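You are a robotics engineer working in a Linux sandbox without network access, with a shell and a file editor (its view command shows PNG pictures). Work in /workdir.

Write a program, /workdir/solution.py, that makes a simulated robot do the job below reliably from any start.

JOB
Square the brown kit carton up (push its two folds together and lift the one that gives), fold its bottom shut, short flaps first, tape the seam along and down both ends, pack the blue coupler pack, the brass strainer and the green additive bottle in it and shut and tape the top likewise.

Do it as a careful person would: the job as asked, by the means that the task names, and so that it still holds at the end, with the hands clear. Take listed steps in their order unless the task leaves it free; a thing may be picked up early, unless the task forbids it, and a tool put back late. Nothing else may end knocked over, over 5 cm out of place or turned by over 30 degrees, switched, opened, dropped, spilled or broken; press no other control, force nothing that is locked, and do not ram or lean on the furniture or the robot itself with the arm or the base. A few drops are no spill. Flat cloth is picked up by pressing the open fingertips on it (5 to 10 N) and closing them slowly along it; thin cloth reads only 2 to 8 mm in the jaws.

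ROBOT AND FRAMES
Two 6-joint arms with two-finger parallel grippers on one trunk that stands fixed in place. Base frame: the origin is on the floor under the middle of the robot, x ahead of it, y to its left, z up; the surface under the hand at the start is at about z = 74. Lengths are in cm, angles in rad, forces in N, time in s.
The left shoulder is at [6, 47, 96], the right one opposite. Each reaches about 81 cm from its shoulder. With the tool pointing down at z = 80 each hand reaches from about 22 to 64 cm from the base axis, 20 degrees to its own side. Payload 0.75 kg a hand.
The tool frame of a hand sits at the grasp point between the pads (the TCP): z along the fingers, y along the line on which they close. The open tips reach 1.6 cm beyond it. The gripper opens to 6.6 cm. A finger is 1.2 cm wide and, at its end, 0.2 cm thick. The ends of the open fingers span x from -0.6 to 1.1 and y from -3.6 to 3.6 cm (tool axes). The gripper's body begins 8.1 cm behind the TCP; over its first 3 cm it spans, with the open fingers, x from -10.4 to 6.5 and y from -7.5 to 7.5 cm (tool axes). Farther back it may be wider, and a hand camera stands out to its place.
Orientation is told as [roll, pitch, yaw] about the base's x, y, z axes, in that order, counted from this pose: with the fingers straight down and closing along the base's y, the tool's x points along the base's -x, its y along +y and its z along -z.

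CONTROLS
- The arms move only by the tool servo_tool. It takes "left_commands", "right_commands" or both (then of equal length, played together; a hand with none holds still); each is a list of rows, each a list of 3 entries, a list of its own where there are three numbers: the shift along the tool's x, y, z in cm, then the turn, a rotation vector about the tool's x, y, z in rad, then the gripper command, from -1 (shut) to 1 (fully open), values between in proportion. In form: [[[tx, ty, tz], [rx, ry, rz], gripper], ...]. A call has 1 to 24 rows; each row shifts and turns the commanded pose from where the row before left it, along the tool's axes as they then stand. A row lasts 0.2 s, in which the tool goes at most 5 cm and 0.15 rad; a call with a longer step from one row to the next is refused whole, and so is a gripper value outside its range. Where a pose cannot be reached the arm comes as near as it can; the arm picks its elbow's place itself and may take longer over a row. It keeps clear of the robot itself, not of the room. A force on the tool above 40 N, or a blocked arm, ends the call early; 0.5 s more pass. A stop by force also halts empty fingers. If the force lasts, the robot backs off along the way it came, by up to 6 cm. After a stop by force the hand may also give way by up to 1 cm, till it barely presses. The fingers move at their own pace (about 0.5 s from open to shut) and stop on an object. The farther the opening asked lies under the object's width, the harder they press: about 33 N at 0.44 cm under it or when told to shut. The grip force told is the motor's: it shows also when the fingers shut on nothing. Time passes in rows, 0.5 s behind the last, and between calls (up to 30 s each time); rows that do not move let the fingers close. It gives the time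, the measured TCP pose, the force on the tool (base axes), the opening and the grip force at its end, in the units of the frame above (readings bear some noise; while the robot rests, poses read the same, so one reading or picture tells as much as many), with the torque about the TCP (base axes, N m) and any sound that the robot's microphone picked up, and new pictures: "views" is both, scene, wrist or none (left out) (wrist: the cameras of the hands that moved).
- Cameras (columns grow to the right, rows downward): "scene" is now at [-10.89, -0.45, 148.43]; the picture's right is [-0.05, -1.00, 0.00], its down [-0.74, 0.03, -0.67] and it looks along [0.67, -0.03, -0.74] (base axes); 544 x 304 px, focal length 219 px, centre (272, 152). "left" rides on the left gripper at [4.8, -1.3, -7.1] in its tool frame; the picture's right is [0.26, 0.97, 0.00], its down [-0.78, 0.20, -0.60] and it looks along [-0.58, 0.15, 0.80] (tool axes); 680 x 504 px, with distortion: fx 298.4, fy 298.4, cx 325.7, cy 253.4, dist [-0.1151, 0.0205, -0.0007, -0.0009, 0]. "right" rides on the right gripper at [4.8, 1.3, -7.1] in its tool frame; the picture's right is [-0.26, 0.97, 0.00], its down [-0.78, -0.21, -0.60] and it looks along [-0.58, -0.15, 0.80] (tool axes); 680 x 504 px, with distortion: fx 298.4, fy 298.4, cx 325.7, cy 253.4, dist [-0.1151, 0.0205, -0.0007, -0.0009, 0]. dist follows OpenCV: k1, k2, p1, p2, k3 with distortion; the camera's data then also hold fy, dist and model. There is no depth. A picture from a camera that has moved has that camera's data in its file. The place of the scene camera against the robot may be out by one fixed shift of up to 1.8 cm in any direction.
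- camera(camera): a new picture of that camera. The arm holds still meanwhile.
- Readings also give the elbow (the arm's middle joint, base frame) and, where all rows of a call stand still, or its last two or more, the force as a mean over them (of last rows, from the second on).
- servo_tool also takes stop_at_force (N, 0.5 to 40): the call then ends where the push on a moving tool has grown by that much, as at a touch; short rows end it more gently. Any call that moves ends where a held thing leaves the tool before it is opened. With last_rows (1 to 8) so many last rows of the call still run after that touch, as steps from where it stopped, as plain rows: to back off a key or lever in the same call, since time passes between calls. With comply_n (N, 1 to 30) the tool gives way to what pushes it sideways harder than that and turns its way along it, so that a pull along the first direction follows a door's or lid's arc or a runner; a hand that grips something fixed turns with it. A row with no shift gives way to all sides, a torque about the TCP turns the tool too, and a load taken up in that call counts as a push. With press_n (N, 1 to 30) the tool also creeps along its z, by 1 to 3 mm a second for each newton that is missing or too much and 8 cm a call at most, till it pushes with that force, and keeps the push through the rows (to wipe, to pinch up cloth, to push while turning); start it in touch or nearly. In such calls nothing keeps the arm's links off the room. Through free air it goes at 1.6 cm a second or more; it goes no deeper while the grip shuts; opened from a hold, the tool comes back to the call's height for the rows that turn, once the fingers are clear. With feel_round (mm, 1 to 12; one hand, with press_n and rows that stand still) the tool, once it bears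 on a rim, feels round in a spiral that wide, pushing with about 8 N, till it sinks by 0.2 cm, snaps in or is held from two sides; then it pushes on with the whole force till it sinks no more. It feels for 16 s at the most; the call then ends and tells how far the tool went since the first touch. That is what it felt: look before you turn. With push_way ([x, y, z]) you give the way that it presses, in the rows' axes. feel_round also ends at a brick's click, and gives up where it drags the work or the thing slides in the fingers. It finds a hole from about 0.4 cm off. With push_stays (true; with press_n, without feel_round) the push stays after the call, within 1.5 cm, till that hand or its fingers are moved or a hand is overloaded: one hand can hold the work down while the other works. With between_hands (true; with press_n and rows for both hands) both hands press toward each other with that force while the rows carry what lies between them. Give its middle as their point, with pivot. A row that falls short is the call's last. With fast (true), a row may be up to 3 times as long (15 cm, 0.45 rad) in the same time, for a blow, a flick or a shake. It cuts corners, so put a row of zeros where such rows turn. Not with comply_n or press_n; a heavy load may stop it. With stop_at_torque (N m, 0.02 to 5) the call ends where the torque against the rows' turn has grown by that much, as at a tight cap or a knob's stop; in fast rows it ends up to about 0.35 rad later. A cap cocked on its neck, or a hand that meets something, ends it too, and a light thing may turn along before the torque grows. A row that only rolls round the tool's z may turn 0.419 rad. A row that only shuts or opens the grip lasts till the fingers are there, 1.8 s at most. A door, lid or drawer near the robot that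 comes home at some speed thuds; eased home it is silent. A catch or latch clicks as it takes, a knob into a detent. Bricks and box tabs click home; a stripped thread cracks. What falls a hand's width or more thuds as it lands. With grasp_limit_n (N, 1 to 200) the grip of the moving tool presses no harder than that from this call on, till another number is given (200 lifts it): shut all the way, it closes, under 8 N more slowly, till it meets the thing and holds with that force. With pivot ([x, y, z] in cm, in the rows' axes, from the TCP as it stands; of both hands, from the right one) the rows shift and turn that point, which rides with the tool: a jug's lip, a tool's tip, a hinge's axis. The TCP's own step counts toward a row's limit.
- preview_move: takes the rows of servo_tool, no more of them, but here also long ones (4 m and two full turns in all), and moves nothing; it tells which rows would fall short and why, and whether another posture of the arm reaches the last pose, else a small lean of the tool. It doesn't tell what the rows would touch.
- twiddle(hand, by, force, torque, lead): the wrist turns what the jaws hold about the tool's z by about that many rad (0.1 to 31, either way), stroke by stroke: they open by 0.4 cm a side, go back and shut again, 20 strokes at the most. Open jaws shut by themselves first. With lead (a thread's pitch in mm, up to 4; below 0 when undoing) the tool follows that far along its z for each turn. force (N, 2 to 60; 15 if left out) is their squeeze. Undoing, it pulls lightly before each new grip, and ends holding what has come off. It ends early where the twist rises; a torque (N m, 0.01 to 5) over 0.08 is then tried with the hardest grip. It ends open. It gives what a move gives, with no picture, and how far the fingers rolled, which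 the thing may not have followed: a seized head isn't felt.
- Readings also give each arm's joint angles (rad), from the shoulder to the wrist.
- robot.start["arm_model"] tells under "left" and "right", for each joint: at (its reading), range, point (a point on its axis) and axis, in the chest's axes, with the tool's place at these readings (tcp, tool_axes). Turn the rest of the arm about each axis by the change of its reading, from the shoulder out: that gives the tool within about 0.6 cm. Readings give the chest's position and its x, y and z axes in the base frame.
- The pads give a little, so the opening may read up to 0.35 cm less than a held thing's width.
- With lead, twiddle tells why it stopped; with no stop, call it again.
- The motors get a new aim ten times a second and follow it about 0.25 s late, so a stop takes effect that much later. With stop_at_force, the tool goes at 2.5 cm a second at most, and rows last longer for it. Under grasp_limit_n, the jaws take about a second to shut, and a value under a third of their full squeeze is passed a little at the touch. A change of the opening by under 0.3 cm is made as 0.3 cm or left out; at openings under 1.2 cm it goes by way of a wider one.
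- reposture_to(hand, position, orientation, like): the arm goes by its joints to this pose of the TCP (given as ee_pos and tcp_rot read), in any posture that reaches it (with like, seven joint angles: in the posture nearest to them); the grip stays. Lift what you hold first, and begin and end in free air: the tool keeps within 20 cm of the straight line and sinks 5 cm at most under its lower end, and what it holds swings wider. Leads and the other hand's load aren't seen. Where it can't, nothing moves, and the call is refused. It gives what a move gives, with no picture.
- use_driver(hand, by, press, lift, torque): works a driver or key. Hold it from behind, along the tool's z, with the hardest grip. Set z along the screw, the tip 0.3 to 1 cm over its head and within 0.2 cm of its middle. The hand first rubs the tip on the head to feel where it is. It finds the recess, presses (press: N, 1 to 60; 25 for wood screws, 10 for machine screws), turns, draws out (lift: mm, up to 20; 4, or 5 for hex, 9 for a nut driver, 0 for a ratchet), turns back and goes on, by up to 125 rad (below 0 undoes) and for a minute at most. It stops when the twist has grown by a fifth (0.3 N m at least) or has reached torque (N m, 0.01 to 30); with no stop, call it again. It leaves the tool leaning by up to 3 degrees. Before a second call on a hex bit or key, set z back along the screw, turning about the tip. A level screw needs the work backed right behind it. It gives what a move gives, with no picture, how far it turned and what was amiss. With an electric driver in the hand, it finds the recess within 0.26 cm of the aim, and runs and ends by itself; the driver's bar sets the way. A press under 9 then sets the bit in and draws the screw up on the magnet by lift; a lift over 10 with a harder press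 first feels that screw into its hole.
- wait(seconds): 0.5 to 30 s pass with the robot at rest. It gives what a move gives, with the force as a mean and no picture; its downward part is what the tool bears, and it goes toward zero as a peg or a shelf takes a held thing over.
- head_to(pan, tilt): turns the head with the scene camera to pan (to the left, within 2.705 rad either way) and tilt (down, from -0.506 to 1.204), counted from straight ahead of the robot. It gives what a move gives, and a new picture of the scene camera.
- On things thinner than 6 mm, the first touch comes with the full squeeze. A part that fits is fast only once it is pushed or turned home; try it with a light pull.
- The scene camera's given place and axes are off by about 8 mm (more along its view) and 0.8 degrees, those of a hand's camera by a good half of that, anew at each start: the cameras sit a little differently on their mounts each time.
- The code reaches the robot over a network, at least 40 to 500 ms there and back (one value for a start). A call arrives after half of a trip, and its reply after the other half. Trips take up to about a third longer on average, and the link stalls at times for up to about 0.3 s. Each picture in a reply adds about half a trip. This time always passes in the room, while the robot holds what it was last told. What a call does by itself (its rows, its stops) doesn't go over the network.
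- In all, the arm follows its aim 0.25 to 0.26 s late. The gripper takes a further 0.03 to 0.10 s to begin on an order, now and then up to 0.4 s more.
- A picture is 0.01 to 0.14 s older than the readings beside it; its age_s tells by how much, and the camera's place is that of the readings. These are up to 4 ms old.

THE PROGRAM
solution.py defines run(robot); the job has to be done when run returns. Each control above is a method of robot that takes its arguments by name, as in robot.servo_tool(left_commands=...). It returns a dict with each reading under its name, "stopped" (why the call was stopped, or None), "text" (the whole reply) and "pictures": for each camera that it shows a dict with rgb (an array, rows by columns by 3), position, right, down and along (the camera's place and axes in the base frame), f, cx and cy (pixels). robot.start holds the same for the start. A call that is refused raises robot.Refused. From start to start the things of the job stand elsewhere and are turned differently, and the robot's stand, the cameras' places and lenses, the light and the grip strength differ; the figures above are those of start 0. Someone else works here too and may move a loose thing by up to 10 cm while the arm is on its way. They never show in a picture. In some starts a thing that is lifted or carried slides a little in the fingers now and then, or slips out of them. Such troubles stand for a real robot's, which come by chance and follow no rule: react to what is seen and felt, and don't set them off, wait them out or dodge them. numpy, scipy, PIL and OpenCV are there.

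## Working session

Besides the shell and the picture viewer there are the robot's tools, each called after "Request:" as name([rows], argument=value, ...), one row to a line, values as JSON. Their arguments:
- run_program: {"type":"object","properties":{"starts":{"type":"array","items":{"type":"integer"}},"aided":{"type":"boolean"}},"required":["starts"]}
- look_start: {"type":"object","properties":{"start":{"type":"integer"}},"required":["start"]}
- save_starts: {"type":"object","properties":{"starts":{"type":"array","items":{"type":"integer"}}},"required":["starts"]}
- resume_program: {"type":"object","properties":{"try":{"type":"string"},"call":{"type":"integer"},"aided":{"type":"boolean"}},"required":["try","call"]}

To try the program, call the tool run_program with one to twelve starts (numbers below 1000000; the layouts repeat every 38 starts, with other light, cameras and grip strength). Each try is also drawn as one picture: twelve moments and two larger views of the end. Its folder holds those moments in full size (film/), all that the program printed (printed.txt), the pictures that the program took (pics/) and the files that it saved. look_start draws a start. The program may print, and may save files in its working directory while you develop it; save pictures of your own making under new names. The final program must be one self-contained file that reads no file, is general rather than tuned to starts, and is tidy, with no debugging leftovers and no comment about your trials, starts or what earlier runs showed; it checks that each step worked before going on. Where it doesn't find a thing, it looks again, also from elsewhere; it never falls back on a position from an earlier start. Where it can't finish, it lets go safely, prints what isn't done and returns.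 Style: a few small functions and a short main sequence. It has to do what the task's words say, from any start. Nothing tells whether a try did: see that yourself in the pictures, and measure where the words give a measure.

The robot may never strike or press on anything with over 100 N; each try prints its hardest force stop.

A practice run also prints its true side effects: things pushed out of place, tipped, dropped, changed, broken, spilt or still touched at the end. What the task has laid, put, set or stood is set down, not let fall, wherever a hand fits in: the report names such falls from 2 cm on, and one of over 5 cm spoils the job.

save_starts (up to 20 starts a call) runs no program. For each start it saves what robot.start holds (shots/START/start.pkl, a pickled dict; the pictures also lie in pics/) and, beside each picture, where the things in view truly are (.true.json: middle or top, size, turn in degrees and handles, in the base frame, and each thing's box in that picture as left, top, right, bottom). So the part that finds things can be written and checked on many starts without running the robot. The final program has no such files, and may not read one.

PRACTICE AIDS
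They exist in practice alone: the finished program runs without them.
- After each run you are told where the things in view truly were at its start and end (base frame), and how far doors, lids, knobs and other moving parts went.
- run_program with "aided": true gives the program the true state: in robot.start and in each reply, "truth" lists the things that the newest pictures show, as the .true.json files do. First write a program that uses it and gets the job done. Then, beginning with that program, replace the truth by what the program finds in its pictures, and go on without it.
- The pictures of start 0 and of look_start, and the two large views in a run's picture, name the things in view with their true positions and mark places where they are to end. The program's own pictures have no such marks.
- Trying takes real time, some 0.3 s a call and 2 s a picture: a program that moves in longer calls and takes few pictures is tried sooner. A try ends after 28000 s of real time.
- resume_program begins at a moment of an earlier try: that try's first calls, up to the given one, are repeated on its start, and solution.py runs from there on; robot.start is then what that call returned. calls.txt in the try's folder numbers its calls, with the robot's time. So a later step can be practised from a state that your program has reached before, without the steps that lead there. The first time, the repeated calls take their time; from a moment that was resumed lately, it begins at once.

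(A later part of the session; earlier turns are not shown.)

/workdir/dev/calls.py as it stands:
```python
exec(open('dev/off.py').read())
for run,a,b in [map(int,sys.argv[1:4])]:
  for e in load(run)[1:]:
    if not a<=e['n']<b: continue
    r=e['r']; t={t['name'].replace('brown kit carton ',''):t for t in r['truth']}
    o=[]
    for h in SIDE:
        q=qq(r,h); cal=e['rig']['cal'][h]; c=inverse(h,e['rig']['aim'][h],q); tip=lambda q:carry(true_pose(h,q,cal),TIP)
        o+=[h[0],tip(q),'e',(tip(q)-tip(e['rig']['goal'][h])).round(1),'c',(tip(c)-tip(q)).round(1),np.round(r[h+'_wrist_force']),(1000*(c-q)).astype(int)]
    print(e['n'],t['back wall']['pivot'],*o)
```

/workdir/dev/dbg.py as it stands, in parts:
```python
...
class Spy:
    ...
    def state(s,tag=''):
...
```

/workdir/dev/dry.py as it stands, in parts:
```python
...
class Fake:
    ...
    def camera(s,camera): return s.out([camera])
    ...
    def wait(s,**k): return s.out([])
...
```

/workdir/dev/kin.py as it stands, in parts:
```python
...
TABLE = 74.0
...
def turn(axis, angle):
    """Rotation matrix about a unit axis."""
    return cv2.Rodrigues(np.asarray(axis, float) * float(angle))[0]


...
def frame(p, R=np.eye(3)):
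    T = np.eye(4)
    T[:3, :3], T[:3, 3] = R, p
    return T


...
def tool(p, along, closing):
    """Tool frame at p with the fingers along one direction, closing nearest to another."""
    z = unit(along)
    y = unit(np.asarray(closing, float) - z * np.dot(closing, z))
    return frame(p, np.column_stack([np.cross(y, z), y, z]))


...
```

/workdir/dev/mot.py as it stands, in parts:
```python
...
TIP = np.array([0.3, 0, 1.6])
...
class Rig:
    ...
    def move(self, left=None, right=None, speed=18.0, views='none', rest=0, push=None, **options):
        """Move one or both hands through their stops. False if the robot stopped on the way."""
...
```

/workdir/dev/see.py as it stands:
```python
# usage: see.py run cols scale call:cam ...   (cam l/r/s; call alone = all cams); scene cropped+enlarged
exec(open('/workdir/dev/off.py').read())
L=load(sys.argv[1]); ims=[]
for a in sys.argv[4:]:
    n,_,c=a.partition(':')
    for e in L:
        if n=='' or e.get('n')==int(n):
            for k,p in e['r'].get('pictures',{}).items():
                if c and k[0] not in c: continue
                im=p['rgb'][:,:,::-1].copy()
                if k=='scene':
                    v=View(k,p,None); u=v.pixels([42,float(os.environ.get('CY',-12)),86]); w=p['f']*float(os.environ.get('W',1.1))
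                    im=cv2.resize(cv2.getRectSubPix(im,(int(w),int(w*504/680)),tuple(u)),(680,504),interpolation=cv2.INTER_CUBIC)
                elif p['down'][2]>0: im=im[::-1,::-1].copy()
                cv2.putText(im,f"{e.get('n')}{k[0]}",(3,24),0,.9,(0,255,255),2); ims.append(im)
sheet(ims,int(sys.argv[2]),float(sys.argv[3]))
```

Request:
resume_program(try="020_start19", call=44, aided=true)

```text
start 19: the program ran to its end; ended at 237 s after 79 calls; force stops 0; side effects: kit carton back is still touched; picture: runs/021_start19/film.png
truly, at the start (base frame, cm): brown kit carton middle [40.0, -7.5, 74.2], turned -90.0 degrees; blue coupler pack middle [53.9, 27.3, 75.7], turned -37.0 degrees; brown kit carton inside top [35.0, -7.5, 81.8], turned -90.0 degrees; brass strainer middle [57.4, 8.2, 75.2], turned 121.0 degrees; green additive bottle middle [30.4, 18.5, 77.9], turned 127.0 degrees; brown kit carton left bottom flap middle [31.0, -4.0, 74.8], turned to 0.0 degrees (shut 90.0, open 0.0); brown kit carton front bottom flap middle [30.6, -7.5, 74.2], turned to 0.0 degrees (shut 90.0, open 0.0); brown kit carton back bottom flap middle [30.6, -22.5, 75.1], turned to 0.0 degrees (shut 90.0, open 0.0); brown kit carton left wall middle [40.0, -4.0, 74.8], turned to 2.0 degrees (shut 90.0, open 0.0); brown kit carton back wall middle [40.0, -22.5, 75.1], turned to 178.0 degrees (shut 90.0, open 0.0); brown kit carton left top flap middle [49.0, -4.0, 74.8], turned to 0.0 degrees (shut 90.0, open 0.0); brown kit carton front top flap middle [49.4, -7.5, 74.2], turned to 0.0 degrees (shut 90.0, open 0.0); brown kit carton back top flap middle [49.4, -22.5, 75.1], turned to 0.0 degrees (shut 90.0, open 0.0)
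truly, at the end (base frame, cm): brown kit carton middle [36.9, -1.5, 74.3], turned -86.0 degrees; blue coupler pack middle [53.9, 27.3, 75.7], turned -37.0 degrees; brown kit carton inside top [31.9, -2.0, 81.9], turned -86.0 degrees; brass strainer middle [57.4, 8.2, 75.2], turned 121.0 degrees; green additive bottle middle [30.4, 18.5, 77.9], turned 127.0 degrees; brown kit carton right wall middle [38.3, -20.0, 74.4], turned to 2.0 degrees (shut 90.0, open 0.0); brown kit carton left wall middle [36.6, 2.0, 74.9], turned to 2.0 degrees (shut 90.0, open 0.0); brown kit carton back wall middle [38.0, -16.5, 75.1], turned to 178.0 degrees (shut 90.0, open 0.0); brown kit carton right bottom flap middle [29.3, -20.7, 74.4], turned to 0.5 degrees (shut 90.0, open 0.0); brown kit carton left top flap middle [45.6, 2.6, 74.9], turned to -0.0 degrees (shut 90.0, open 0.0); brown kit carton back bottom flap middle [28.6, -17.2, 75.1], turned to -0.1 degrees (shut 90.0, open 0.0); brown kit carton back top flap middle [47.4, -15.8, 75.1], turned to 0.0 degrees (shut 90.0, open 0.0); brown kit carton front top flap middle [46.2, -0.9, 74.3], turned to 0.4 degrees (shut 90.0, open 0.0); brown kit carton left bottom flap middle [27.7, 1.3, 74.9], turned to 0.0 degrees (shut 90.0, open 0.0); brown kit carton front bottom flap middle [27.5, -2.2, 74.3], turned to 0.4 degrees (shut 90.0, open 0.0); red tape gun middle [41.6, -50.1, 76.9], turned 5.0 degrees
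truly, parts that move: brown kit carton left bottom flap turns from 90 (shut) to 0 (open) degrees: 0 at the start, 0 to 0 on the way, 0 at the end; brown kit carton front bottom flap turns from 90 (shut) to 0 (open) degrees: 0 at the start, 0 to 0.5 on the way, 0.4 at the end; brown kit carton back bottom flap turns from 90 (shut) to 0 (open) degrees: 0 at the start, -0.1 to 0.1 on the way, -0.1 at the end; brown kit carton left wall turns from 90 (shut) to 0 (open) degrees: 2 at the start, 2 to 7 on the way, 2 at the end; brown kit carton back wall turns from 90 (shut) to 0 (open) degrees: 178 at the start, 173 to 178 on the way, 178 at the end; brown kit carton left top flap turns from 90 (shut) to 0 (open) degrees: 0 at the start, -0.2 to 0 on the way, -0 at the end; brown kit carton front top flap turns from 90 (shut) to 0 (open) degrees: 0 at the start, 0 to 0.6 on the way, 0.4 at the end; brown kit carton back top flap turns from 90 (shut) to 0 (open) degrees: 0 at the start, -0.1 to 0.1 on the way, 0 at the end
54 36 36 0.7 22 [0.3  0.79 0.28 0.83] [(4.3, 75.4), (7.0, 76.1)] [-11.21   0.35   0.49] [25.39 -0.14  1.95] [-26.  -1.  -2.] [24.  2. -2.]
63 36 36 0.5 22 [0.26 0.59 0.32 0.71] [(4.0, 75.3), (6.8, 76.0)] [-11.3    0.36   0.42] [25.34 -0.05  1.94] [-24.   0.  -4.] [23.  3. -2.]
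74 36 36 0.9 22 [0.3  0.96 0.28 1.01] [(2.0, 75.5), (2.0, 76.1)] [-11.26   0.28   0.46] [25.41 -0.11  2.14] [-25.   1.  -4.] [23.  2. -2.]
86 36 36 0.7 14 [0.29 0.71 0.28 0.85] [(2.1, 75.5), (2.1, 76.1)] [-11.19   0.26   0.4 ] [25.43 -0.1   1.95] [-14.   2.  -5.] [14.  3. -3.]
95 36 28 0.75 22 [0.26 0.81 0.25 0.98] [(3.9, 75.3), (6.3, 76.0)] [-11.4    0.35   0.35] [25.28  0.14  2.03] [-24.  -0.  -2.] [23.  4. -2.]
107 30 32 0.7 28 [0.28 0.75 0.32 0.92] [(4.3, 75.4), (6.6, 75.9)] [-11.28   0.45   0.46] [25.42 -0.26  1.9 ] [-30.   1.  -4.] [28.  0. -1.]
121 42 42 0.65 22 [0.83 1.19 0.77 1.31] [(2.0, 75.6), (2.0, 76.2)] [-8.49  0.21  1.58] [28.12  0.52  2.21] [-17.   1.  -3.] [15.  2. -3.]
```

```bash
cd /workdir
cat > dev/e7.py <<'E'
def main(rig,spy):
    def FF():
        t=spy.truth['brown kit carton']; return frame([t['centre'][0]+.5,t['centre'][1],TABLE],turn(Z,np.radians(t['yaw'])))
    spy.camera(camera='scene'); F=FF()
    def P(p,lean,s):
        a=np.radians(lean); return F@tool(p,[s*np.sin(a),0,-np.cos(a)],-X)@frame(-TIP)
    def R(th):
        a=np.radians(th); lam=np.interp(th,[10,50],[36,70]); s=np.interp(th,[25,60],[0,2.]); o=np.interp(th,[10,40],[-.1,.4])
        e=np.array([np.cos(a),0,np.sin(a)]); n=np.array([np.sin(a),0,-np.cos(a)])
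        return P([11,0,.3]+(15-s)*e+o*n,lam,-1)
    def Lf(th):
        z=np.interp(th,[60,90],[.45,2.5]); return P([np.interp(th,[10,60],[-10.7,-11.4])+min(0,z/np.tan(np.radians(th))),0,z],np.interp(th,[60,90],[38,56]),1)
    sq=lambda f:{'left':f*F[:3,0],'right':-f*F[:3,0]}
    last=7
    for th,f in ((14,20),(25,12),(40,6),(60,3),(90,1)):
        ths=np.linspace(last,th,5)[1:]; last=th
        rig.move(left=[Lf(t) for t in ths],right=[R(t) for t in ths],speed=4,rest=1,push=sq(f),views='scene'); spy.state(th)
    rig.move(right=[R(t) for t in (80,70,60,50)],speed=4,rest=3,push=sq(0)); spy.state('back50')
    rig.move(right=[R(t) for t in (60,75,90,105)],left=[Lf(t) for t in (90,90,90,105)],speed=5,rest=3,views='scene'); spy.state(105)
    rig.move(right=[R(t) for t in (90,75,60,50)],speed=4,rest=3); spy.state('back50')
    rig.reply=spy.wait(seconds=10); spy.camera(camera='scene'); spy.state('wait')
E
./mk -r 21 54 e7 | grep -v '^[0-9]'
```

```text
resume runs/021_start19 54
dry ok
```

Request:
resume_program(try="021_start19", call=54, aided=true)

```text
start 19: the program ran to its end; ended at 145 s after 11 calls; force stops 0; side effects: none; picture: runs/022_start19/film.png
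truly, at the start (base frame, cm): brown kit carton middle [40.0, -7.5, 74.2], turned -90.0 degrees; blue coupler pack middle [53.9, 27.3, 75.7], turned -37.0 degrees; brown kit carton inside top [35.0, -7.5, 81.8], turned -90.0 degrees; brass strainer middle [57.4, 8.2, 75.2], turned 121.0 degrees; green additive bottle middle [30.4, 18.5, 77.9], turned 127.0 degrees; brown kit carton left bottom flap middle [31.0, -4.0, 74.8], turned to 0.0 degrees (shut 90.0, open 0.0); brown kit carton front bottom flap middle [30.6, -7.5, 74.2], turned to 0.0 degrees (shut 90.0, open 0.0); brown kit carton back bottom flap middle [30.6, -22.5, 75.1], turned to 0.0 degrees (shut 90.0, open 0.0); brown kit carton left wall middle [40.0, -4.0, 74.8], turned to 2.0 degrees (shut 90.0, open 0.0); brown kit carton back wall middle [40.0, -22.5, 75.1], turned to 178.0 degrees (shut 90.0, open 0.0); brown kit carton left top flap middle [49.0, -4.0, 74.8], turned to 0.0 degrees (shut 90.0, open 0.0); brown kit carton front top flap middle [49.4, -7.5, 74.2], turned to 0.0 degrees (shut 90.0, open 0.0); brown kit carton back top flap middle [49.4, -22.5, 75.1], turned to 0.0 degrees (shut 90.0, open 0.0)
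truly, at the end (base frame, cm): brown kit carton middle [40.4, 3.2, 74.2], turned -91.0 degrees; blue coupler pack middle [53.9, 27.3, 75.7], turned -37.0 degrees; brown kit carton inside top [35.4, 3.3, 81.8], turned -91.0 degrees; brass strainer middle [57.4, 8.2, 75.2], turned 121.0 degrees; green additive bottle middle [30.4, 18.5, 77.9], turned 127.0 degrees; brown kit carton left wall middle [40.4, 9.0, 79.8], turned to 44.5 degrees (shut 90.0, open 0.0); brown kit carton right wall middle [40.2, -13.3, 79.5], turned to 44.5 degrees (shut 90.0, open 0.0); brown kit carton left bottom flap middle [31.5, 9.1, 79.8], turned to -0.0 degrees (shut 90.0, open 0.0); brown kit carton left top flap middle [49.4, 8.9, 79.8], turned to -0.2 degrees (shut 90.0, open 0.0); brown kit carton right top flap middle [49.2, -13.4, 79.5], turned to 0.5 degrees (shut 90.0, open 0.0); brown kit carton right bottom flap middle [31.2, -13.2, 79.5], turned to 0.3 degrees (shut 90.0, open 0.0); brown kit carton back wall middle [40.3, -7.5, 85.1], turned to 135.5 degrees (shut 90.0, open 0.0); brown kit carton front bottom flap middle [31.0, 3.3, 74.2], turned to 0.7 degrees (shut 90.0, open 0.0); brown kit carton front top flap middle [49.8, 3.1, 74.2], turned to 0.5 degrees (shut 90.0, open 0.0); brown kit carton back top flap middle [49.6, -7.6, 85.1], turned to -0.0 degrees (shut 90.0, open 0.0); brown kit carton back bottom flap middle [30.9, -7.4, 85.1], turned to 0.1 degrees (shut 90.0, open 0.0)
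truly, parts that move: brown kit carton left bottom flap turns from 90 (shut) to 0 (open) degrees: 0 at the start, 0 to 0 on the way, -0 at the end; brown kit carton front bottom flap turns from 90 (shut) to 0 (open) degrees: 0 at the start, 0 to 0.7 on the way, 0.7 at the end; brown kit carton back bottom flap turns from 90 (shut) to 0 (open) degrees: 0 at the start, 0 to 0.1 on the way, 0.1 at the end; brown kit carton left wall turns from 90 (shut) to 0 (open) degrees: 2 at the start, 2 to 101.5 on the way, 44.5 at the end; brown kit carton back wall turns from 90 (shut) to 0 (open) degrees: 178 at the start, 78.5 to 178 on the way, 135.5 at the end; brown kit carton left top flap turns from 90 (shut) to 0 (open) degrees: 0 at the start, -0.2 to 0 on the way, -0.2 at the end; brown kit carton front top flap turns from 90 (shut) to 0 (open) degrees: 0 at the start, 0 to 0.5 on the way, 0.5 at the end; brown kit carton back top flap turns from 90 (shut) to 0 (open) degrees: 0 at the start, -0.1 to 0 on the way, -0 at the end
56 14 lew=16 riw=16 ton[40.5, 0.4, 74.3] y-90 t1 |l [41.4 12.1 75.9] e[ 0.4 -0.2  0.2] F[-1. 22.  1.] w0.00 |r [ 40.8 -26.   79.5] e[-0.2  0.1  0.3] F[  2. -21.   1.] w0.00
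57 25 lew=26 riw=26 ton[40.3, 0.5, 74.3] y-90 t0 |l [41.  12.3 75.7] e[ 0.  -0.1 -0. ] F[ 2.  9. -2.] w0.00 |r [ 40.9 -25.1  82. ] e[-0.1  0.3  0.4] F[  3. -10.  -0.] w0.00
58 40 lew=37 riw=37 ton[40.4, 1.1, 74.2] y-89 t0 |l [41.1 12.9 75.5] e[ 0.1  0.3 -0.2] F[ 4.  7. -2.] w0.00 |r [ 41.1 -23.2  84.1] e[ 0.1 -0.2  0.3] F[ -3. -12.   5.] w0.00
59 60 lew=57 riw=57 ton[40.6, 1.3, 74.2] y-88 t0 |l [41.1 13.2 75.5] e[ 0.1  0.3 -0.2] F[ 3.  4. -4.] w0.00 |r [ 41.7 -19.2  87.5] e[ 0.7 -0.4  1.6] F[ -3. -10.  10.] w0.00
60 90 lew=92 riw=92 ton[40.7, 1.3, 75.3] y-88 t6 |l [41.  13.4 77.3] e[-0.   0.2 -0.1] F[1. 1. 0.] w0.00 |r [ 41.5 -12.2  89.8] e[0.5 0.2 2. ] F[-4. -4. 15.] w0.00
61 back50 lew=50 riw=50 ton[40.6, 1.4, 75.1] y-88 t5 |l [41.  13.5 77.3] e[ 0.   0.2 -0.1] F[-0.  3.  1.] w0.00 |r [ 41.6 -21.5  85.6] e[ 0.6 -0.5  0.6] F[ 3. -6.  6.] w0.00
62 105 lew=101 riw=101 ton[40.6, 0.7, 74.2] y-88 t0 |l [40.9 14.  77.3] e[-0.1  0.1 -0.1] F[ 3. -2. -3.] w0.00 |r [41.8 -8.8 89.6] e[0.8 0.3 2.1] F[ 0. -1. 13.] w0.00
63 back50 lew=44 riw=44 ton[40.4, 3.2, 74.2] y-91 t0 |l [40.9 14.1 77.4] e[-0.1  0.2  0. ] F[ 2. -1. -2.] w0.00 |r [ 41.  -21.2  85.1] e[-0.  -0.1  0.1] F[1. 1. 2.] w0.00
65 wait lew=44 riw=44 ton[40.4, 3.2, 74.2] y-91 t0 |l [40.9 14.  77.6] e[-0.1  0.1  0.2] F[ 1. -0. -2.] w0.00 |r [ 40.8 -21.2  84.9] e[-0.2 -0.2 -0. ] F[-0. -1.  1.] w0.00
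```

```bash
cd /workdir; CY=-3 python3 dev/see.py 22 3 .75 57 58 59 60 62 65; python3 dev/calls.py 22 58 64
```

```text
58 [40.7, -21.8, 83.5] l [40.81 11.87 74.25] e [ 0.1  0.3 -0.2] c [ 0.2 -1.3  2.5] [ 4.  7. -2.] [ 16 -47  -1  12   8  -1] r [ 40.79 -21.74  83.35] e [ 0.1 -0.2  0.3] c [-0.   1.   0.5] [ -3. -12.   5.] [23 -1 -8 20  3 -1]
59 [41.3, -17.7, 87.0] l [40.84 12.23 74.25] e [ 0.1  0.3 -0.2] c [ 0.3 -1.   2.3] [ 3.  4. -4.] [ 10 -44   0   7   9   0] r [ 41.45 -17.73  86.94] e [ 0.8 -0.4  1.6] c [-0.2  1.   0.4] [ -3. -10.  10.] [ 28 -12  -4  12 -20  -8]
60 [41.1, -10.6, 89.3] l [40.7  12.09 76.36] e [-0.   0.2 -0.1] c [-0.1 -0.3  0.5] [1. 1. 0.] [ 1 -6  0  2 13  1] r [ 41.22 -10.63  89.33] e [0.5 0.3 2. ] c [-0.2  0.2 -1.3] [-4. -4. 15.] [ 10  17   0  -5 -27   0]
61 [41.3, -20.0, 85.1] l [40.72 12.15 76.38] e [ 0.   0.2 -0.1] c [-0.1 -0.3  0.5] [-0.  3.  1.] [ 3 -6 -2 -1 11  1] r [ 41.32 -20.01  85.05] e [ 0.6 -0.5  0.6] c [-0.8  0.4 -0.3] [ 3. -6.  6.] [ 14   4  13   6   0 -14]
62 [40.8, -7.3, 89.0] l [40.59 12.7  76.38] e [-0.1  0.1 -0.1] c [ 0.5 -0.5  2.1] [ 3. -2. -3.] [  2 -43   0  -1   5  -3] r [41.49 -7.24 89.08] e [0.8 0.3 2.1] c [-0.4  0.1 -1.4] [ 0. -1. 13.] [  8  19   0 -10 -15  -4]
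63 [40.1, -18.5, 84.9] l [40.65 12.74 76.52] e [-0.1  0.2  0. ] c [ 0.5 -0.5  1.9] [ 2. -1. -2.] [  4 -40   0  -1   3  -3] r [ 40.67 -19.67  84.52] e [-0.  -0.1  0.1] c [-0.1  0.1  0.2] [1. 1. 2.] [ 2 -4  6  7  2 -8]
```

View /workdir/tmp/a.png

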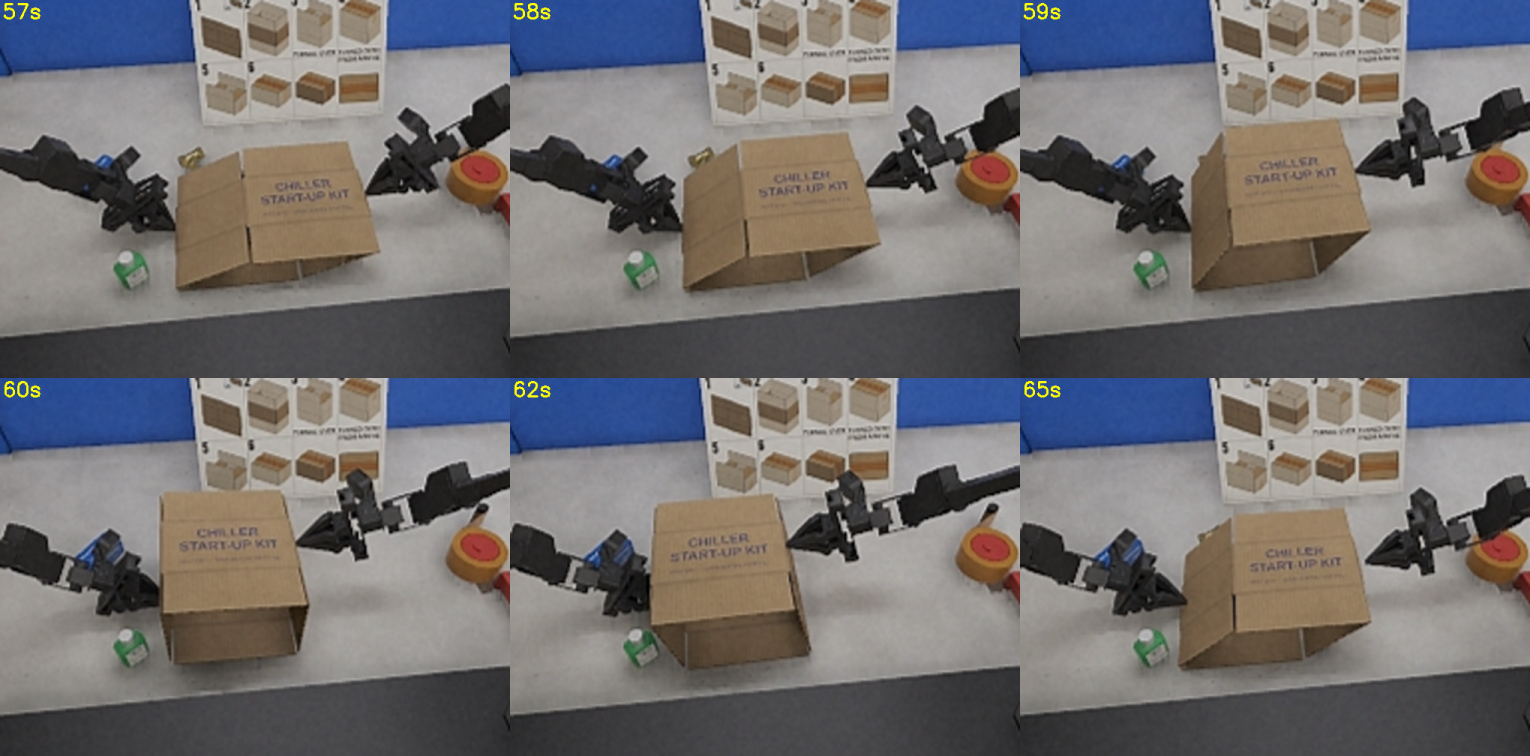

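```bash
cd /workdir; python3 - <<'E'
s=open('dev/e7.py').read()
s=s.replace("def R(th):","def R(th,s=0,o=.1):").replace("; s=np.interp(th,[25,60],[0,2.]); o=np.interp(th,[10,40],[-.1,.4])","")
s=s[:s.index("    last=7")]+'''    rig.move(left=[Lf(t) for t in (45,60,75,90)],right=[R(t) for t in (45,60,75,90)],speed=5,rest=1,push=sq(0),views='scene'); spy.state(90)
    rig.move(right=[R(90,-1.5,1.5),R(90,-2,12)],speed=4,rest=8,views='scene'); spy.state('rel')
    rig.reply=spy.wait(seconds=10); spy.state('wait')
    rig.move(right=[R(50,3,4)]+[R(t,2,.4) for t in (60,75,90,110)],left=[Lf(t) for t in (90,90,90,90,110)],speed=6,rest=3,views='scene'); spy.state(110)
    rig.move(right=[R(t,2,.4) for t in (90,75,60)],speed=4,rest=8,views='scene'); spy.state('rel')
    rig.reply=spy.wait(seconds=20); spy.camera(camera='scene'); spy.state('wait')
'''
open('dev/e7.py','w').write(s)
E
./mk -r 22 58 e7 | grep -v '^[0-9]'
```

```text
resume runs/022_start19 58
dry ok
```

Request:
resume_program(try="022_start19", call=58, aided=true)

```text
start 19: the program ran to its end; ended at 170 s after 9 calls; force stops 0; side effects: none; picture: runs/023_start19/film.png
truly, at the start (base frame, cm): brown kit carton middle [40.0, -7.5, 74.2], turned -90.0 degrees; blue coupler pack middle [53.9, 27.3, 75.7], turned -37.0 degrees; brown kit carton inside top [35.0, -7.5, 81.8], turned -90.0 degrees; brass strainer middle [57.4, 8.2, 75.2], turned 121.0 degrees; green additive bottle middle [30.4, 18.5, 77.9], turned 127.0 degrees; brown kit carton left bottom flap middle [31.0, -4.0, 74.8], turned to 0.0 degrees (shut 90.0, open 0.0); brown kit carton front bottom flap middle [30.6, -7.5, 74.2], turned to 0.0 degrees (shut 90.0, open 0.0); brown kit carton back bottom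 flap middle [30.6, -22.5, 75.1], turned to 0.0 degrees (shut 90.0, open 0.0); brown kit carton left wall middle [40.0, -4.0, 74.8], turned to 2.0 degrees (shut 90.0, open 0.0); brown kit carton back wall middle [40.0, -22.5, 75.1], turned to 178.0 degrees (shut 90.0, open 0.0); brown kit carton left top flap middle [49.0, -4.0, 74.8], turned to 0.0 degrees (shut 90.0, open 0.0); brown kit carton front top flap middle [49.4, -7.5, 74.2], turned to 0.0 degrees (shut 90.0, open 0.0); brown kit carton back top flap middle [49.4, -22.5, 75.1], turned to 0.0 degrees (shut 90.0, open 0.0)
truly, at the end (base frame, cm): brown kit carton middle [40.5, 2.5, 74.2], turned -89.0 degrees; blue coupler pack middle [53.9, 27.3, 75.7], turned -37.0 degrees; brown kit carton inside top [35.5, 2.4, 81.8], turned -89.0 degrees; brass strainer middle [57.4, 8.2, 75.2], turned 121.0 degrees; green additive bottle middle [30.4, 18.5, 77.9], turned 127.0 degrees; brown kit carton left wall middle [40.4, 6.9, 77.9], turned to 27.0 degrees (shut 90.0, open 0.0); brown kit carton right wall middle [40.6, -15.3, 77.6], turned to 27.0 degrees (shut 90.0, open 0.0); brown kit carton back wall middle [40.6, -10.9, 81.4], turned to 153.0 degrees (shut 90.0, open 0.0); brown kit carton left top flap middle [49.4, 7.0, 78.0], turned to -0.1 degrees (shut 90.0, open 0.0); brown kit carton left bottom flap middle [31.4, 6.8, 77.9], turned to 0.0 degrees (shut 90.0, open 0.0); brown kit carton right bottom flap middle [31.6, -15.3, 77.6], turned to 0.3 degrees (shut 90.0, open 0.0); brown kit carton back top flap middle [50.0, -10.8, 81.4], turned to -0.1 degrees (shut 90.0, open 0.0); brown kit carton back bottom flap middle [31.2, -11.0, 81.4], turned to 0.1 degrees (shut 90.0, open 0.0); brown kit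 carton front bottom flap middle [31.1, 2.4, 74.2], turned to 0.7 degrees (shut 90.0, open 0.0); red tape gun middle [41.6, -50.1, 76.9], turned 5.0 degrees; leaflet middle [77.9, -15.0, 87.3], turned -90.0 degrees
truly, parts that move: brown kit carton left bottom flap turns from 90 (shut) to 0 (open) degrees: 0 at the start, 0 to 0 on the way, 0 at the end; brown kit carton front bottom flap turns from 90 (shut) to 0 (open) degrees: 0 at the start, 0 to 0.7 on the way, 0.7 at the end; brown kit carton back bottom flap turns from 90 (shut) to 0 (open) degrees: 0 at the start, 0 to 0.1 on the way, 0.1 at the end; brown kit carton left wall turns from 90 (shut) to 0 (open) degrees: 2 at the start, 2 to 90.2 on the way, 27 at the end; brown kit carton back wall turns from 90 (shut) to 0 (open) degrees: 178 at the start, 89.9 to 178 on the way, 153 at the end; brown kit carton left top flap turns from 90 (shut) to 0 (open) degrees: 0 at the start, -0.2 to 0 on the way, -0.1 at the end; brown kit carton front top flap turns from 90 (shut) to 0 (open) degrees: 0 at the start, 0 to 0 on the way, 0 at the end; brown kit carton back top flap turns from 90 (shut) to 0 (open) degrees: 0 at the start, -0.1 to 0 on the way, -0.1 at the end
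60 90 lew=90 riw=90 ton[40.5, 2.0, 75.3] y-89 t5 |l [41.1 14.1 77.4] e[ 0.1  0.3 -0. ] F[0. 1. 1.] w0.00 |r [ 41.6 -11.7  90. ] e[ 0.1 -0.3  0.2] F[-3. -4.  2.] w0.00
61 rel lew=32 riw=32 ton[40.5, 0.8, 74.2] y-89 t0 |l [41.  14.1 77.4] e[ 0.   0.2 -0. ] F[-0.  0.  1.] w0.00 |r [ 41.4 -23.5  92. ] e[-0.2 -0.1  0.1] F[ 3.  1. -2.] w0.00
62 wait lew=32 riw=32 ton[40.5, 0.8, 74.2] y-89 t0 |l [40.9 14.1 77.2] e[-0.1  0.3 -0.2] F[0. 0. 0.] w0.00 |r [ 41.3 -23.6  92.1] e[-0.3 -0.2  0.2] F[ 1.  1. -2.] w0.00
64 110 lew=27 riw=27 ton[40.5, 2.5, 74.2] y-89 t0 |l [40.9 14.8 77.3] e[-0.1  0.1 -0.1] F[ 3. -1. -3.] w0.00 |r [41.3 -7.4 87.5] e[-0.  -0.1  0.3] F[-2. -1.  1.] w0.00
65 rel lew=27 riw=27 ton[40.5, 2.5, 74.2] y-89 t0 |l [40.8 14.9 77.3] e[-0.1  0.1 -0.1] F[ 2. -1. -3.] w0.00 |r [ 41.4 -18.4  86.1] e[-0.1 -0.2  0.2] F[ 1. -1.  1.] w0.00
67 wait lew=27 riw=27 ton[40.5, 2.5, 74.2] y-89 t0 |l [40.9 14.9 77.7] e[-0.1  0.1  0.3] F[ 1. -1. -1.] w0.00 |r [ 41.2 -18.5  85.8] e[-0.3 -0.3 -0.1] F[0. 0. 0.] w0.00
```

```bash
cd /workdir; python3 - <<'E'
s=open('dev/e7.py').read()
s=s.replace("lam=np.interp(th,[10,50],[36,70])","lam=np.interp(th,[10,40,90,130],[36,61,45,30])")
s=s[:s.index("    rig.move(left=[Lf(t) for t in (45")]+'''    rig.move(left=[Lf(45),Lf(60),Lf(60)],right=[R(t,.1,0) for t in (45,60,72)],speed=5,rest=1,push={'left':0*Z,'right':-2*F[:3,0]-3*Z}); spy.state(72)
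    rig.move(left=P([-24,0,12],45,1)); spy.state('left off')
    rig.move(right=[R(t,.1,0) for t in (80,90,100)],speed=5,rest=1,push={'right':-3*Z}); spy.state(100)
    rig.move(right=[R(t,.1,0) for t in (110,120,128)],speed=5,rest=3,views='scene',push={'right':0*Z}); spy.state(128)
    rig.move(right=[R(t,-.1,0) for t in (120,110,100)],speed=5,rest=1); spy.state(100)
    rig.move(right=[R(t,-.6,0) for t in (90,80,70)],speed=4,rest=1); spy.state(70)
    rig.move(right=[R(60,-4,2)],speed=4,rest=8,views='scene'); spy.state('rel')
    rig.reply=spy.wait(seconds=20); spy.camera(camera='scene'); spy.state('wait')
'''
open('dev/e7.py','w').write(s)
E
./mk -r 22 58 e7 | grep -v '^[0-9]'
```

```text
resume runs/022_start19 58
dry ok
```

Request:
resume_program(try="022_start19", call=58, aided=true)

```text
start 19: the program ran to its end; ended at 157 s after 10 calls; force stops 0; side effects: none; picture: runs/024_start19/film.png
truly, at the start (base frame, cm): brown kit carton middle [40.0, -7.5, 74.2], turned -90.0 degrees; blue coupler pack middle [53.9, 27.3, 75.7], turned -37.0 degrees; brown kit carton inside top [35.0, -7.5, 81.8], turned -90.0 degrees; brass strainer middle [57.4, 8.2, 75.2], turned 121.0 degrees; green additive bottle middle [30.4, 18.5, 77.9], turned 127.0 degrees; brown kit carton left bottom flap middle [31.0, -4.0, 74.8], turned to 0.0 degrees (shut 90.0, open 0.0); brown kit carton front bottom flap middle [30.6, -7.5, 74.2], turned to 0.0 degrees (shut 90.0, open 0.0); brown kit carton back bottom flap middle [30.6, -22.5, 75.1], turned to 0.0 degrees (shut 90.0, open 0.0); brown kit carton left wall middle [40.0, -4.0, 74.8], turned to 2.0 degrees (shut 90.0, open 0.0); brown kit carton back wall middle [40.0, -22.5, 75.1],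 turned to 178.0 degrees (shut 90.0, open 0.0); brown kit carton left top flap middle [49.0, -4.0, 74.8], turned to 0.0 degrees (shut 90.0, open 0.0); brown kit carton front top flap middle [49.4, -7.5, 74.2], turned to 0.0 degrees (shut 90.0, open 0.0); brown kit carton back top flap middle [49.4, -22.5, 75.1], turned to 0.0 degrees (shut 90.0, open 0.0)
truly, at the end (base frame, cm): brown kit carton middle [40.8, 5.8, 74.2], turned -83.0 degrees; blue coupler pack middle [53.9, 27.3, 75.7], turned -37.0 degrees; brown kit carton inside top [35.9, 5.2, 81.8], turned -83.0 degrees; brass strainer middle [57.4, 8.2, 75.2], turned 121.0 degrees; green additive bottle middle [30.4, 19.5, 77.9], turned 128.0 degrees; brown kit carton right wall middle [43.0, -12.2, 76.7], turned to 19.4 degrees (shut 90.0, open 0.0); brown kit carton right bottom flap middle [34.1, -13.2, 76.7], turned to 0.3 degrees (shut 90.0, open 0.0); brown kit carton back wall middle [42.5, -8.2, 79.5], turned to 160.6 degrees (shut 90.0, open 0.0); brown kit carton back bottom flap middle [33.2, -9.3, 79.5], turned to 0.1 degrees (shut 90.0, open 0.0); brown kit carton left wall middle [40.3, 9.8, 77.0], turned to 19.4 degrees (shut 90.0, open 0.0); brown kit carton left top flap middle [49.3, 10.9, 77.1], turned to -0.2 degrees (shut 90.0, open 0.0); brown kit carton back top flap middle [51.8, -7.1, 79.6], turned to -0.1 degrees (shut 90.0, open 0.0); brown kit carton left bottom flap middle [31.4, 8.7, 77.0], turned to 0.2 degrees (shut 90.0, open 0.0); brown kit carton front bottom flap middle [31.5, 4.7, 74.2], turned to 0.9 degrees (shut 90.0, open 0.0); red tape gun middle [41.6, -50.1, 76.9], turned 5.0 degrees; leaflet middle [77.9, -15.0, 87.3], turned -90.0 degrees
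truly, parts that move: brown kit carton left bottom flap turns from 90 (shut) to 0 (open) degrees: 0 at the start, 0 to 0.2 on the way, 0.2 at the end; brown kit carton front bottom flap turns from 90 (shut) to 0 (open) degrees: 0 at the start, 0 to 0.9 on the way, 0.9 at the end; brown kit carton back bottom flap turns from 90 (shut) to 0 (open) degrees: 0 at the start, 0 to 0.1 on the way, 0.1 at the end; brown kit carton left wall turns from 90 (shut) to 0 (open) degrees: 2 at the start, 2 to 68 on the way, 19.4 at the end; brown kit carton back wall turns from 90 (shut) to 0 (open) degrees: 178 at the start, 112 to 178 on the way, 160.6 at the end; brown kit carton left top flap turns from 90 (shut) to 0 (open) degrees: 0 at the start, -0.2 to 0 on the way, -0.2 at the end; brown kit carton front top flap turns from 90 (shut) to 0 (open) degrees: 0 at the start, 0 to 0 on the way, 0 at the end; brown kit carton back top flap turns from 90 (shut) to 0 (open) degrees: 0 at the start, -0.1 to 0 on the way, -0.1 at the end
60 72 lew=68 riw=68 ton[40.3, 1.8, 74.3] y-89 t0 |l [41.  13.7 75.5] e[-0.   0.2 -0.2] F[ 2. -1. -2.] w0.00 |r [ 41.6 -16.   89.4] e[ 0.1 -0.3 -0.1] F[ 1. -3. -1.] w0.00
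61 left off lew=19 riw=19 ton[40.8, 5.8, 74.2] y-83 t0 |l [40.7 26.3 87. ] e[-0.   0.  -0.2] F[ 3. -1. -2.] w0.00 |r [ 41.4 -15.7  89.4] e[-0.1  0.  -0. ] F[-0. -1. -3.] w0.00
62 100 lew=19 riw=19 ton[40.8, 5.8, 74.2] y-83 t0 |l [40.6 26.4 87. ] e[-0.2  0.1 -0.1] F[ 2. -1. -3.] w0.00 |r [41.4 -8.6 89.9] e[ 0.  -0.3 -0.3] F[-4. -2. -0.] w0.00
63 128 lew=19 riw=19 ton[40.8, 5.8, 74.2] y-83 t0 |l [40.6 26.4 87.1] e[-0.1  0.2 -0.1] F[ 3. -1. -2.] w0.00 |r [41.3 -1.6 87.7] e[ 0.1 -0.1  0.3] F[-3. -3.  1.] w0.00
64 100 lew=19 riw=19 ton[40.8, 5.8, 74.2] y-83 t0 |l [40.6 26.4 87.1] e[-0.2  0.2 -0. ] F[ 3. -2. -2.] w0.00 |r [41.4 -8.5 90.4] e[ 0.1 -0.1  0. ] F[ 2.  4. -2.] w0.00
65 70 lew=19 riw=19 ton[40.8, 5.8, 74.2] y-83 t0 |l [40.6 26.4 87.1] e[-0.2  0.2 -0. ] F[ 2. -1. -2.] w0.00 |r [ 41.4 -16.6  90.1] e[-0.1 -0.1  0.2] F[ 2.  2. -1.] w0.00
66 rel lew=19 riw=19 ton[40.8, 5.8, 74.2] y-83 t0 |l [40.5 26.4 87.1] e[-0.3  0.2  0. ] F[ 0. -1. -2.] w0.00 |r [ 41.5 -22.5  90.8] e[-0.1 -0.1  0.1] F[ 3.  2. -2.] w0.00
68 wait lew=19 riw=19 ton[40.8, 5.8, 74.2] y-83 t0 |l [40.5 26.4 87.3] e[-0.3  0.2  0.2] F[ 1. -1. -1.] w0.00 |r [ 41.4 -22.6  91. ] e[-0.2 -0.2  0.3] F[ 2.  1. -1.] w0.00
```

```bash
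cd /workdir
cat > dev/e7.py <<'E'
def main(rig,spy):
    def FF():
        t=spy.truth['brown kit carton']; return frame([t['centre'][0]+.5,t['centre'][1],TABLE],turn(Z,np.radians(t['yaw'])))
    spy.camera(camera='scene'); F=FF()
    def P(p,lean,s):
        a=np.radians(lean); return F@tool(p,[s*np.sin(a),0,-np.cos(a)],-X)@frame(-TIP)
    sh=lambda th:np.interp(th,[50,110],[0,8])
    def R(th,s=0,o=0,d=None):
        a=np.radians(th); lam=np.interp(th,[10,40,90,130],[36,61,45,25])
        e=np.array([np.cos(a),0,np.sin(a)]); n=np.array([np.sin(a),0,-np.cos(a)])
        return P([11+(sh(th) if d is None else d),0,.3]+(15-s)*e+o*n,lam,-1)
    def Lf(th):
        z=np.interp(th,[45,70,105],[.5,1.5,4.2]); a=np.radians(th); return P([sh(th)-11.5+(z-.3)/np.tan(a),0,z],np.interp(th,[60,105],[38,63]),1)
    ths=(45,60,75,90)
    rig.move(left=[Lf(t) for t in ths],right=[R(t,.2) for t in ths],speed=5,rest=1,push={'left':0*Z,'right':-1*F[:3,0]}); spy.state(90)
    ths=(100,110)
    rig.move(left=[Lf(t) for t in ths],right=[R(t,.2) for t in ths],speed=5,rest=1,views='scene'); spy.state(110)
    rig.move(left=[P([-16,0,8],63,1),P([-24,0,16],45,1)]); spy.state('left off')
    rig.move(right=[R(t,.1) for t in (120,130,140)],speed=5,rest=3,views='scene',push={'right':0*Z}); spy.state(140)
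    for th in (125,110,100):
        rig.move(right=R(th,-.2,d=8),speed=3,rest=1); spy.state(th)
    rig.move(right=[R(t,-.6,d=8) for t in (90,80,70)],speed=4,rest=1); spy.state(70)
    rig.move(right=[R(60,-4,2,d=8)],speed=4,rest=8,views='scene'); spy.state('rel')
    rig.reply=spy.wait(seconds=20); spy.camera(camera='scene'); spy.state('wait')
E
./mk -r 22 58 e7 | grep -v '^[0-9]'
```

```text
resume runs/022_start19 58
dry ok
```

Request:
resume_program(try="022_start19", call=58, aided=true)

```text
start 19: the program ran to its end; ended at 161 s after 12 calls; force stops 0; side effects: none; picture: runs/025_start19/film.png
truly, at the start (base frame, cm): brown kit carton middle [40.0, -7.5, 74.2], turned -90.0 degrees; blue coupler pack middle [53.9, 27.3, 75.7], turned -37.0 degrees; brown kit carton inside top [35.0, -7.5, 81.8], turned -90.0 degrees; brass strainer middle [57.4, 8.2, 75.2], turned 121.0 degrees; green additive bottle middle [30.4, 18.5, 77.9], turned 127.0 degrees; brown kit carton left bottom flap middle [31.0, -4.0, 74.8], turned to 0.0 degrees (shut 90.0, open 0.0); brown kit carton front bottom flap middle [30.6, -7.5, 74.2], turned to 0.0 degrees (shut 90.0, open 0.0); brown kit carton back bottom flap middle [30.6, -22.5, 75.1], turned to 0.0 degrees (shut 90.0, open 0.0); brown kit carton left wall middle [40.0, -4.0, 74.8], turned to 2.0 degrees (shut 90.0, open 0.0); brown kit carton back wall middle [40.0, -22.5, 75.1], turned to 178.0 degrees (shut 90.0, open 0.0); brown kit carton left top flap middle [49.0, -4.0, 74.8], turned to 0.0 degrees (shut 90.0, open 0.0); brown kit carton front top flap middle [49.4, -7.5, 74.2], turned to 0.0 degrees (shut 90.0, open 0.0); brown kit carton back top flap middle [49.4, -22.5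, 75.1], turned to 0.0 degrees (shut 90.0, open 0.0)
truly, at the end (base frame, cm): brown kit carton middle [40.4, -6.8, 74.2], turned -89.0 degrees; blue coupler pack middle [53.9, 27.3, 75.7], turned -37.0 degrees; brass strainer middle [57.4, 8.2, 75.2], turned 121.0 degrees; green additive bottle middle [30.4, 18.5, 77.9], turned 127.0 degrees; brown kit carton right wall middle [40.6, -19.1, 81.8], turned to 81.0 degrees (shut 90.0, open 0.0); brown kit carton right top flap middle [49.6, -18.9, 81.7], turned to 0.4 degrees (shut 90.0, open 0.0); brown kit carton right bottom flap middle [31.6, -19.3, 81.7], turned to 0.3 degrees (shut 90.0, open 0.0); brown kit carton back wall middle [40.4, -9.1, 89.4], turned to 99.0 degrees (shut 90.0, open 0.0); red tape gun middle [41.6, -50.1, 76.9], turned 5.0 degrees; brown kit carton back top flap middle [49.8, -8.9, 89.4], turned to -0.0 degrees (shut 90.0, open 0.0); brown kit carton back bottom flap middle [31.0, -9.3, 89.4], turned to 0.1 degrees (shut 90.0, open 0.0); brown kit carton left wall middle [40.1, 3.3, 81.8], turned to 81.0 degrees (shut 90.0, open 0.0); brown kit carton left top flap middle [49.1, 3.5, 81.8], turned to -0.2 degrees (shut 90.0, open 0.0); brown kit carton left bottom flap middle [31.2, 3.1, 81.8], turned to 0.0 degrees (shut 90.0, open 0.0); brown kit carton front bottom flap middle [31.0, -6.9, 74.2], turned to 0.6 degrees (shut 90.0, open 0.0); leaflet middle [77.9, -15.0, 87.3], turned -90.0 degrees
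truly, parts that move: brown kit carton left bottom flap turns from 90 (shut) to 0 (open) degrees: 0 at the start, 0 to 0 on the way, 0 at the end; brown kit carton front bottom flap turns from 90 (shut) to 0 (open) degrees: 0 at the start, 0 to 0.7 on the way, 0.6 at the end; brown kit carton back bottom flap turns from 90 (shut) to 0 (open) degrees: 0 at the start, 0 to 0.1 on the way, 0.1 at the end; brown kit carton left wall turns from 90 (shut) to 0 (open) degrees: 2 at the start, 2 to 135 on the way, 81 at the end; brown kit carton back wall turns from 90 (shut) to 0 (open) degrees: 178 at the start, 45 to 178 on the way, 99 at the end; brown kit carton left top flap turns from 90 (shut) to 0 (open) degrees: 0 at the start, -0.2 to 0 on the way, -0.2 at the end; brown kit carton front top flap turns from 90 (shut) to 0 (open) degrees: 0 at the start, 0 to 0 on the way, 0 at the end; brown kit carton back top flap turns from 90 (shut) to 0 (open) degrees: 0 at the start, -0.1 to 0 on the way, -0 at the end
60 90 lew=91 riw=91 ton[40.4, -3.2, 75.5] y-89 t7 |l [41.1  8.9 77.7] e[ 0.   0.4 -0.3] F[-1.  2.  1.] w0.00 |r [ 41.8 -16.6  90.5] e[ 0.3 -0.3  0.2] F[-0. -2. -2.] w0.00
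61 110 lew=109 riw=109 ton[40.4, -4.3, 76.1] y-88 t10 |l [41.4  7.8 78.9] e[ 0.3  0.3 -0. ] F[-4.  7.  2.] w0.00 |r [ 41.7 -13.6  90.4] e[0.3 0.1 0.9] F[-4. -4.  6.] w0.00
62 left off lew=99 riw=99 ton[40.3, -4.1, 74.2] y-88 t0 |l [40.9 26.3 91.1] e[ 0.1  0.1 -0. ] F[-1.  0. -4.] w0.00 |r [ 41.7 -13.5  90.5] e[0.3 0.2 0.9] F[-4. -1.  6.] w0.00
63 140 lew=135 riw=135 ton[40.4, -6.0, 74.2] y-89 t0 |l [40.9 26.3 91.3] e[0.1 0.1 0.1] F[ 1.  0. -3.] w0.00 |r [41.7 -7.1 86.5] e[0.4 0.1 1.2] F[-4. -6.  9.] w0.00
64 125 lew=124 riw=124 ton[40.4, -6.8, 74.2] y-89 t0 |l [41.  26.3 91.3] e[0.2 0.1 0.2] F[ 0. -1. -2.] w0.00 |r [ 41.3 -10.1  88.3] e[-0.1 -0.2  0.1] F[4. 3. 1.] w0.00
65 110 lew=108 riw=108 ton[40.4, -6.8, 74.2] y-89 t0 |l [41.  26.3 91.4] e[0.2 0.1 0.2] F[ 1. -1. -2.] w0.00 |r [ 41.5 -13.9  89.9] e[ 0.1 -0.2 -0. ] F[ 4.  1. -1.] w0.00
66 100 lew=98 riw=98 ton[40.4, -6.8, 74.2] y-89 t0 |l [41.  26.3 91.4] e[0.3 0.1 0.3] F[ 2. -0. -3.] w0.00 |r [ 41.5 -16.5  90.4] e[-0.  -0.2 -0.1] F[ 4.  3. -2.] w0.00
67 70 lew=81 riw=81 ton[40.4, -6.8, 74.2] y-89 t0 |l [41.1 26.4 91.5] e[0.3 0.2 0.3] F[ 1. -1. -2.] w0.00 |r [ 41.7 -24.7  89.9] e[ 0.  -0.2 -0. ] F[-0.  2.  1.] w0.00
68 rel lew=81 riw=81 ton[40.4, -6.8, 74.2] y-89 t0 |l [41.1 26.4 91.6] e[0.4 0.1 0.5] F[ 2. -1. -2.] w0.00 |r [ 41.7 -30.6  90.8] e[-0.  -0.2  0.1] F[ 2.  1. -0.] w0.00
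70 wait lew=81 riw=81 ton[40.4, -6.8, 74.2] y-89 t0 |l [41.2 26.4 91.8] e[0.4 0.1 0.7] F[ 1. -1.  0.] w0.00 |r [ 41.6 -30.7  90.8] e[-0.2 -0.3  0.2] F[-0. -0. -1.] w0.00
```

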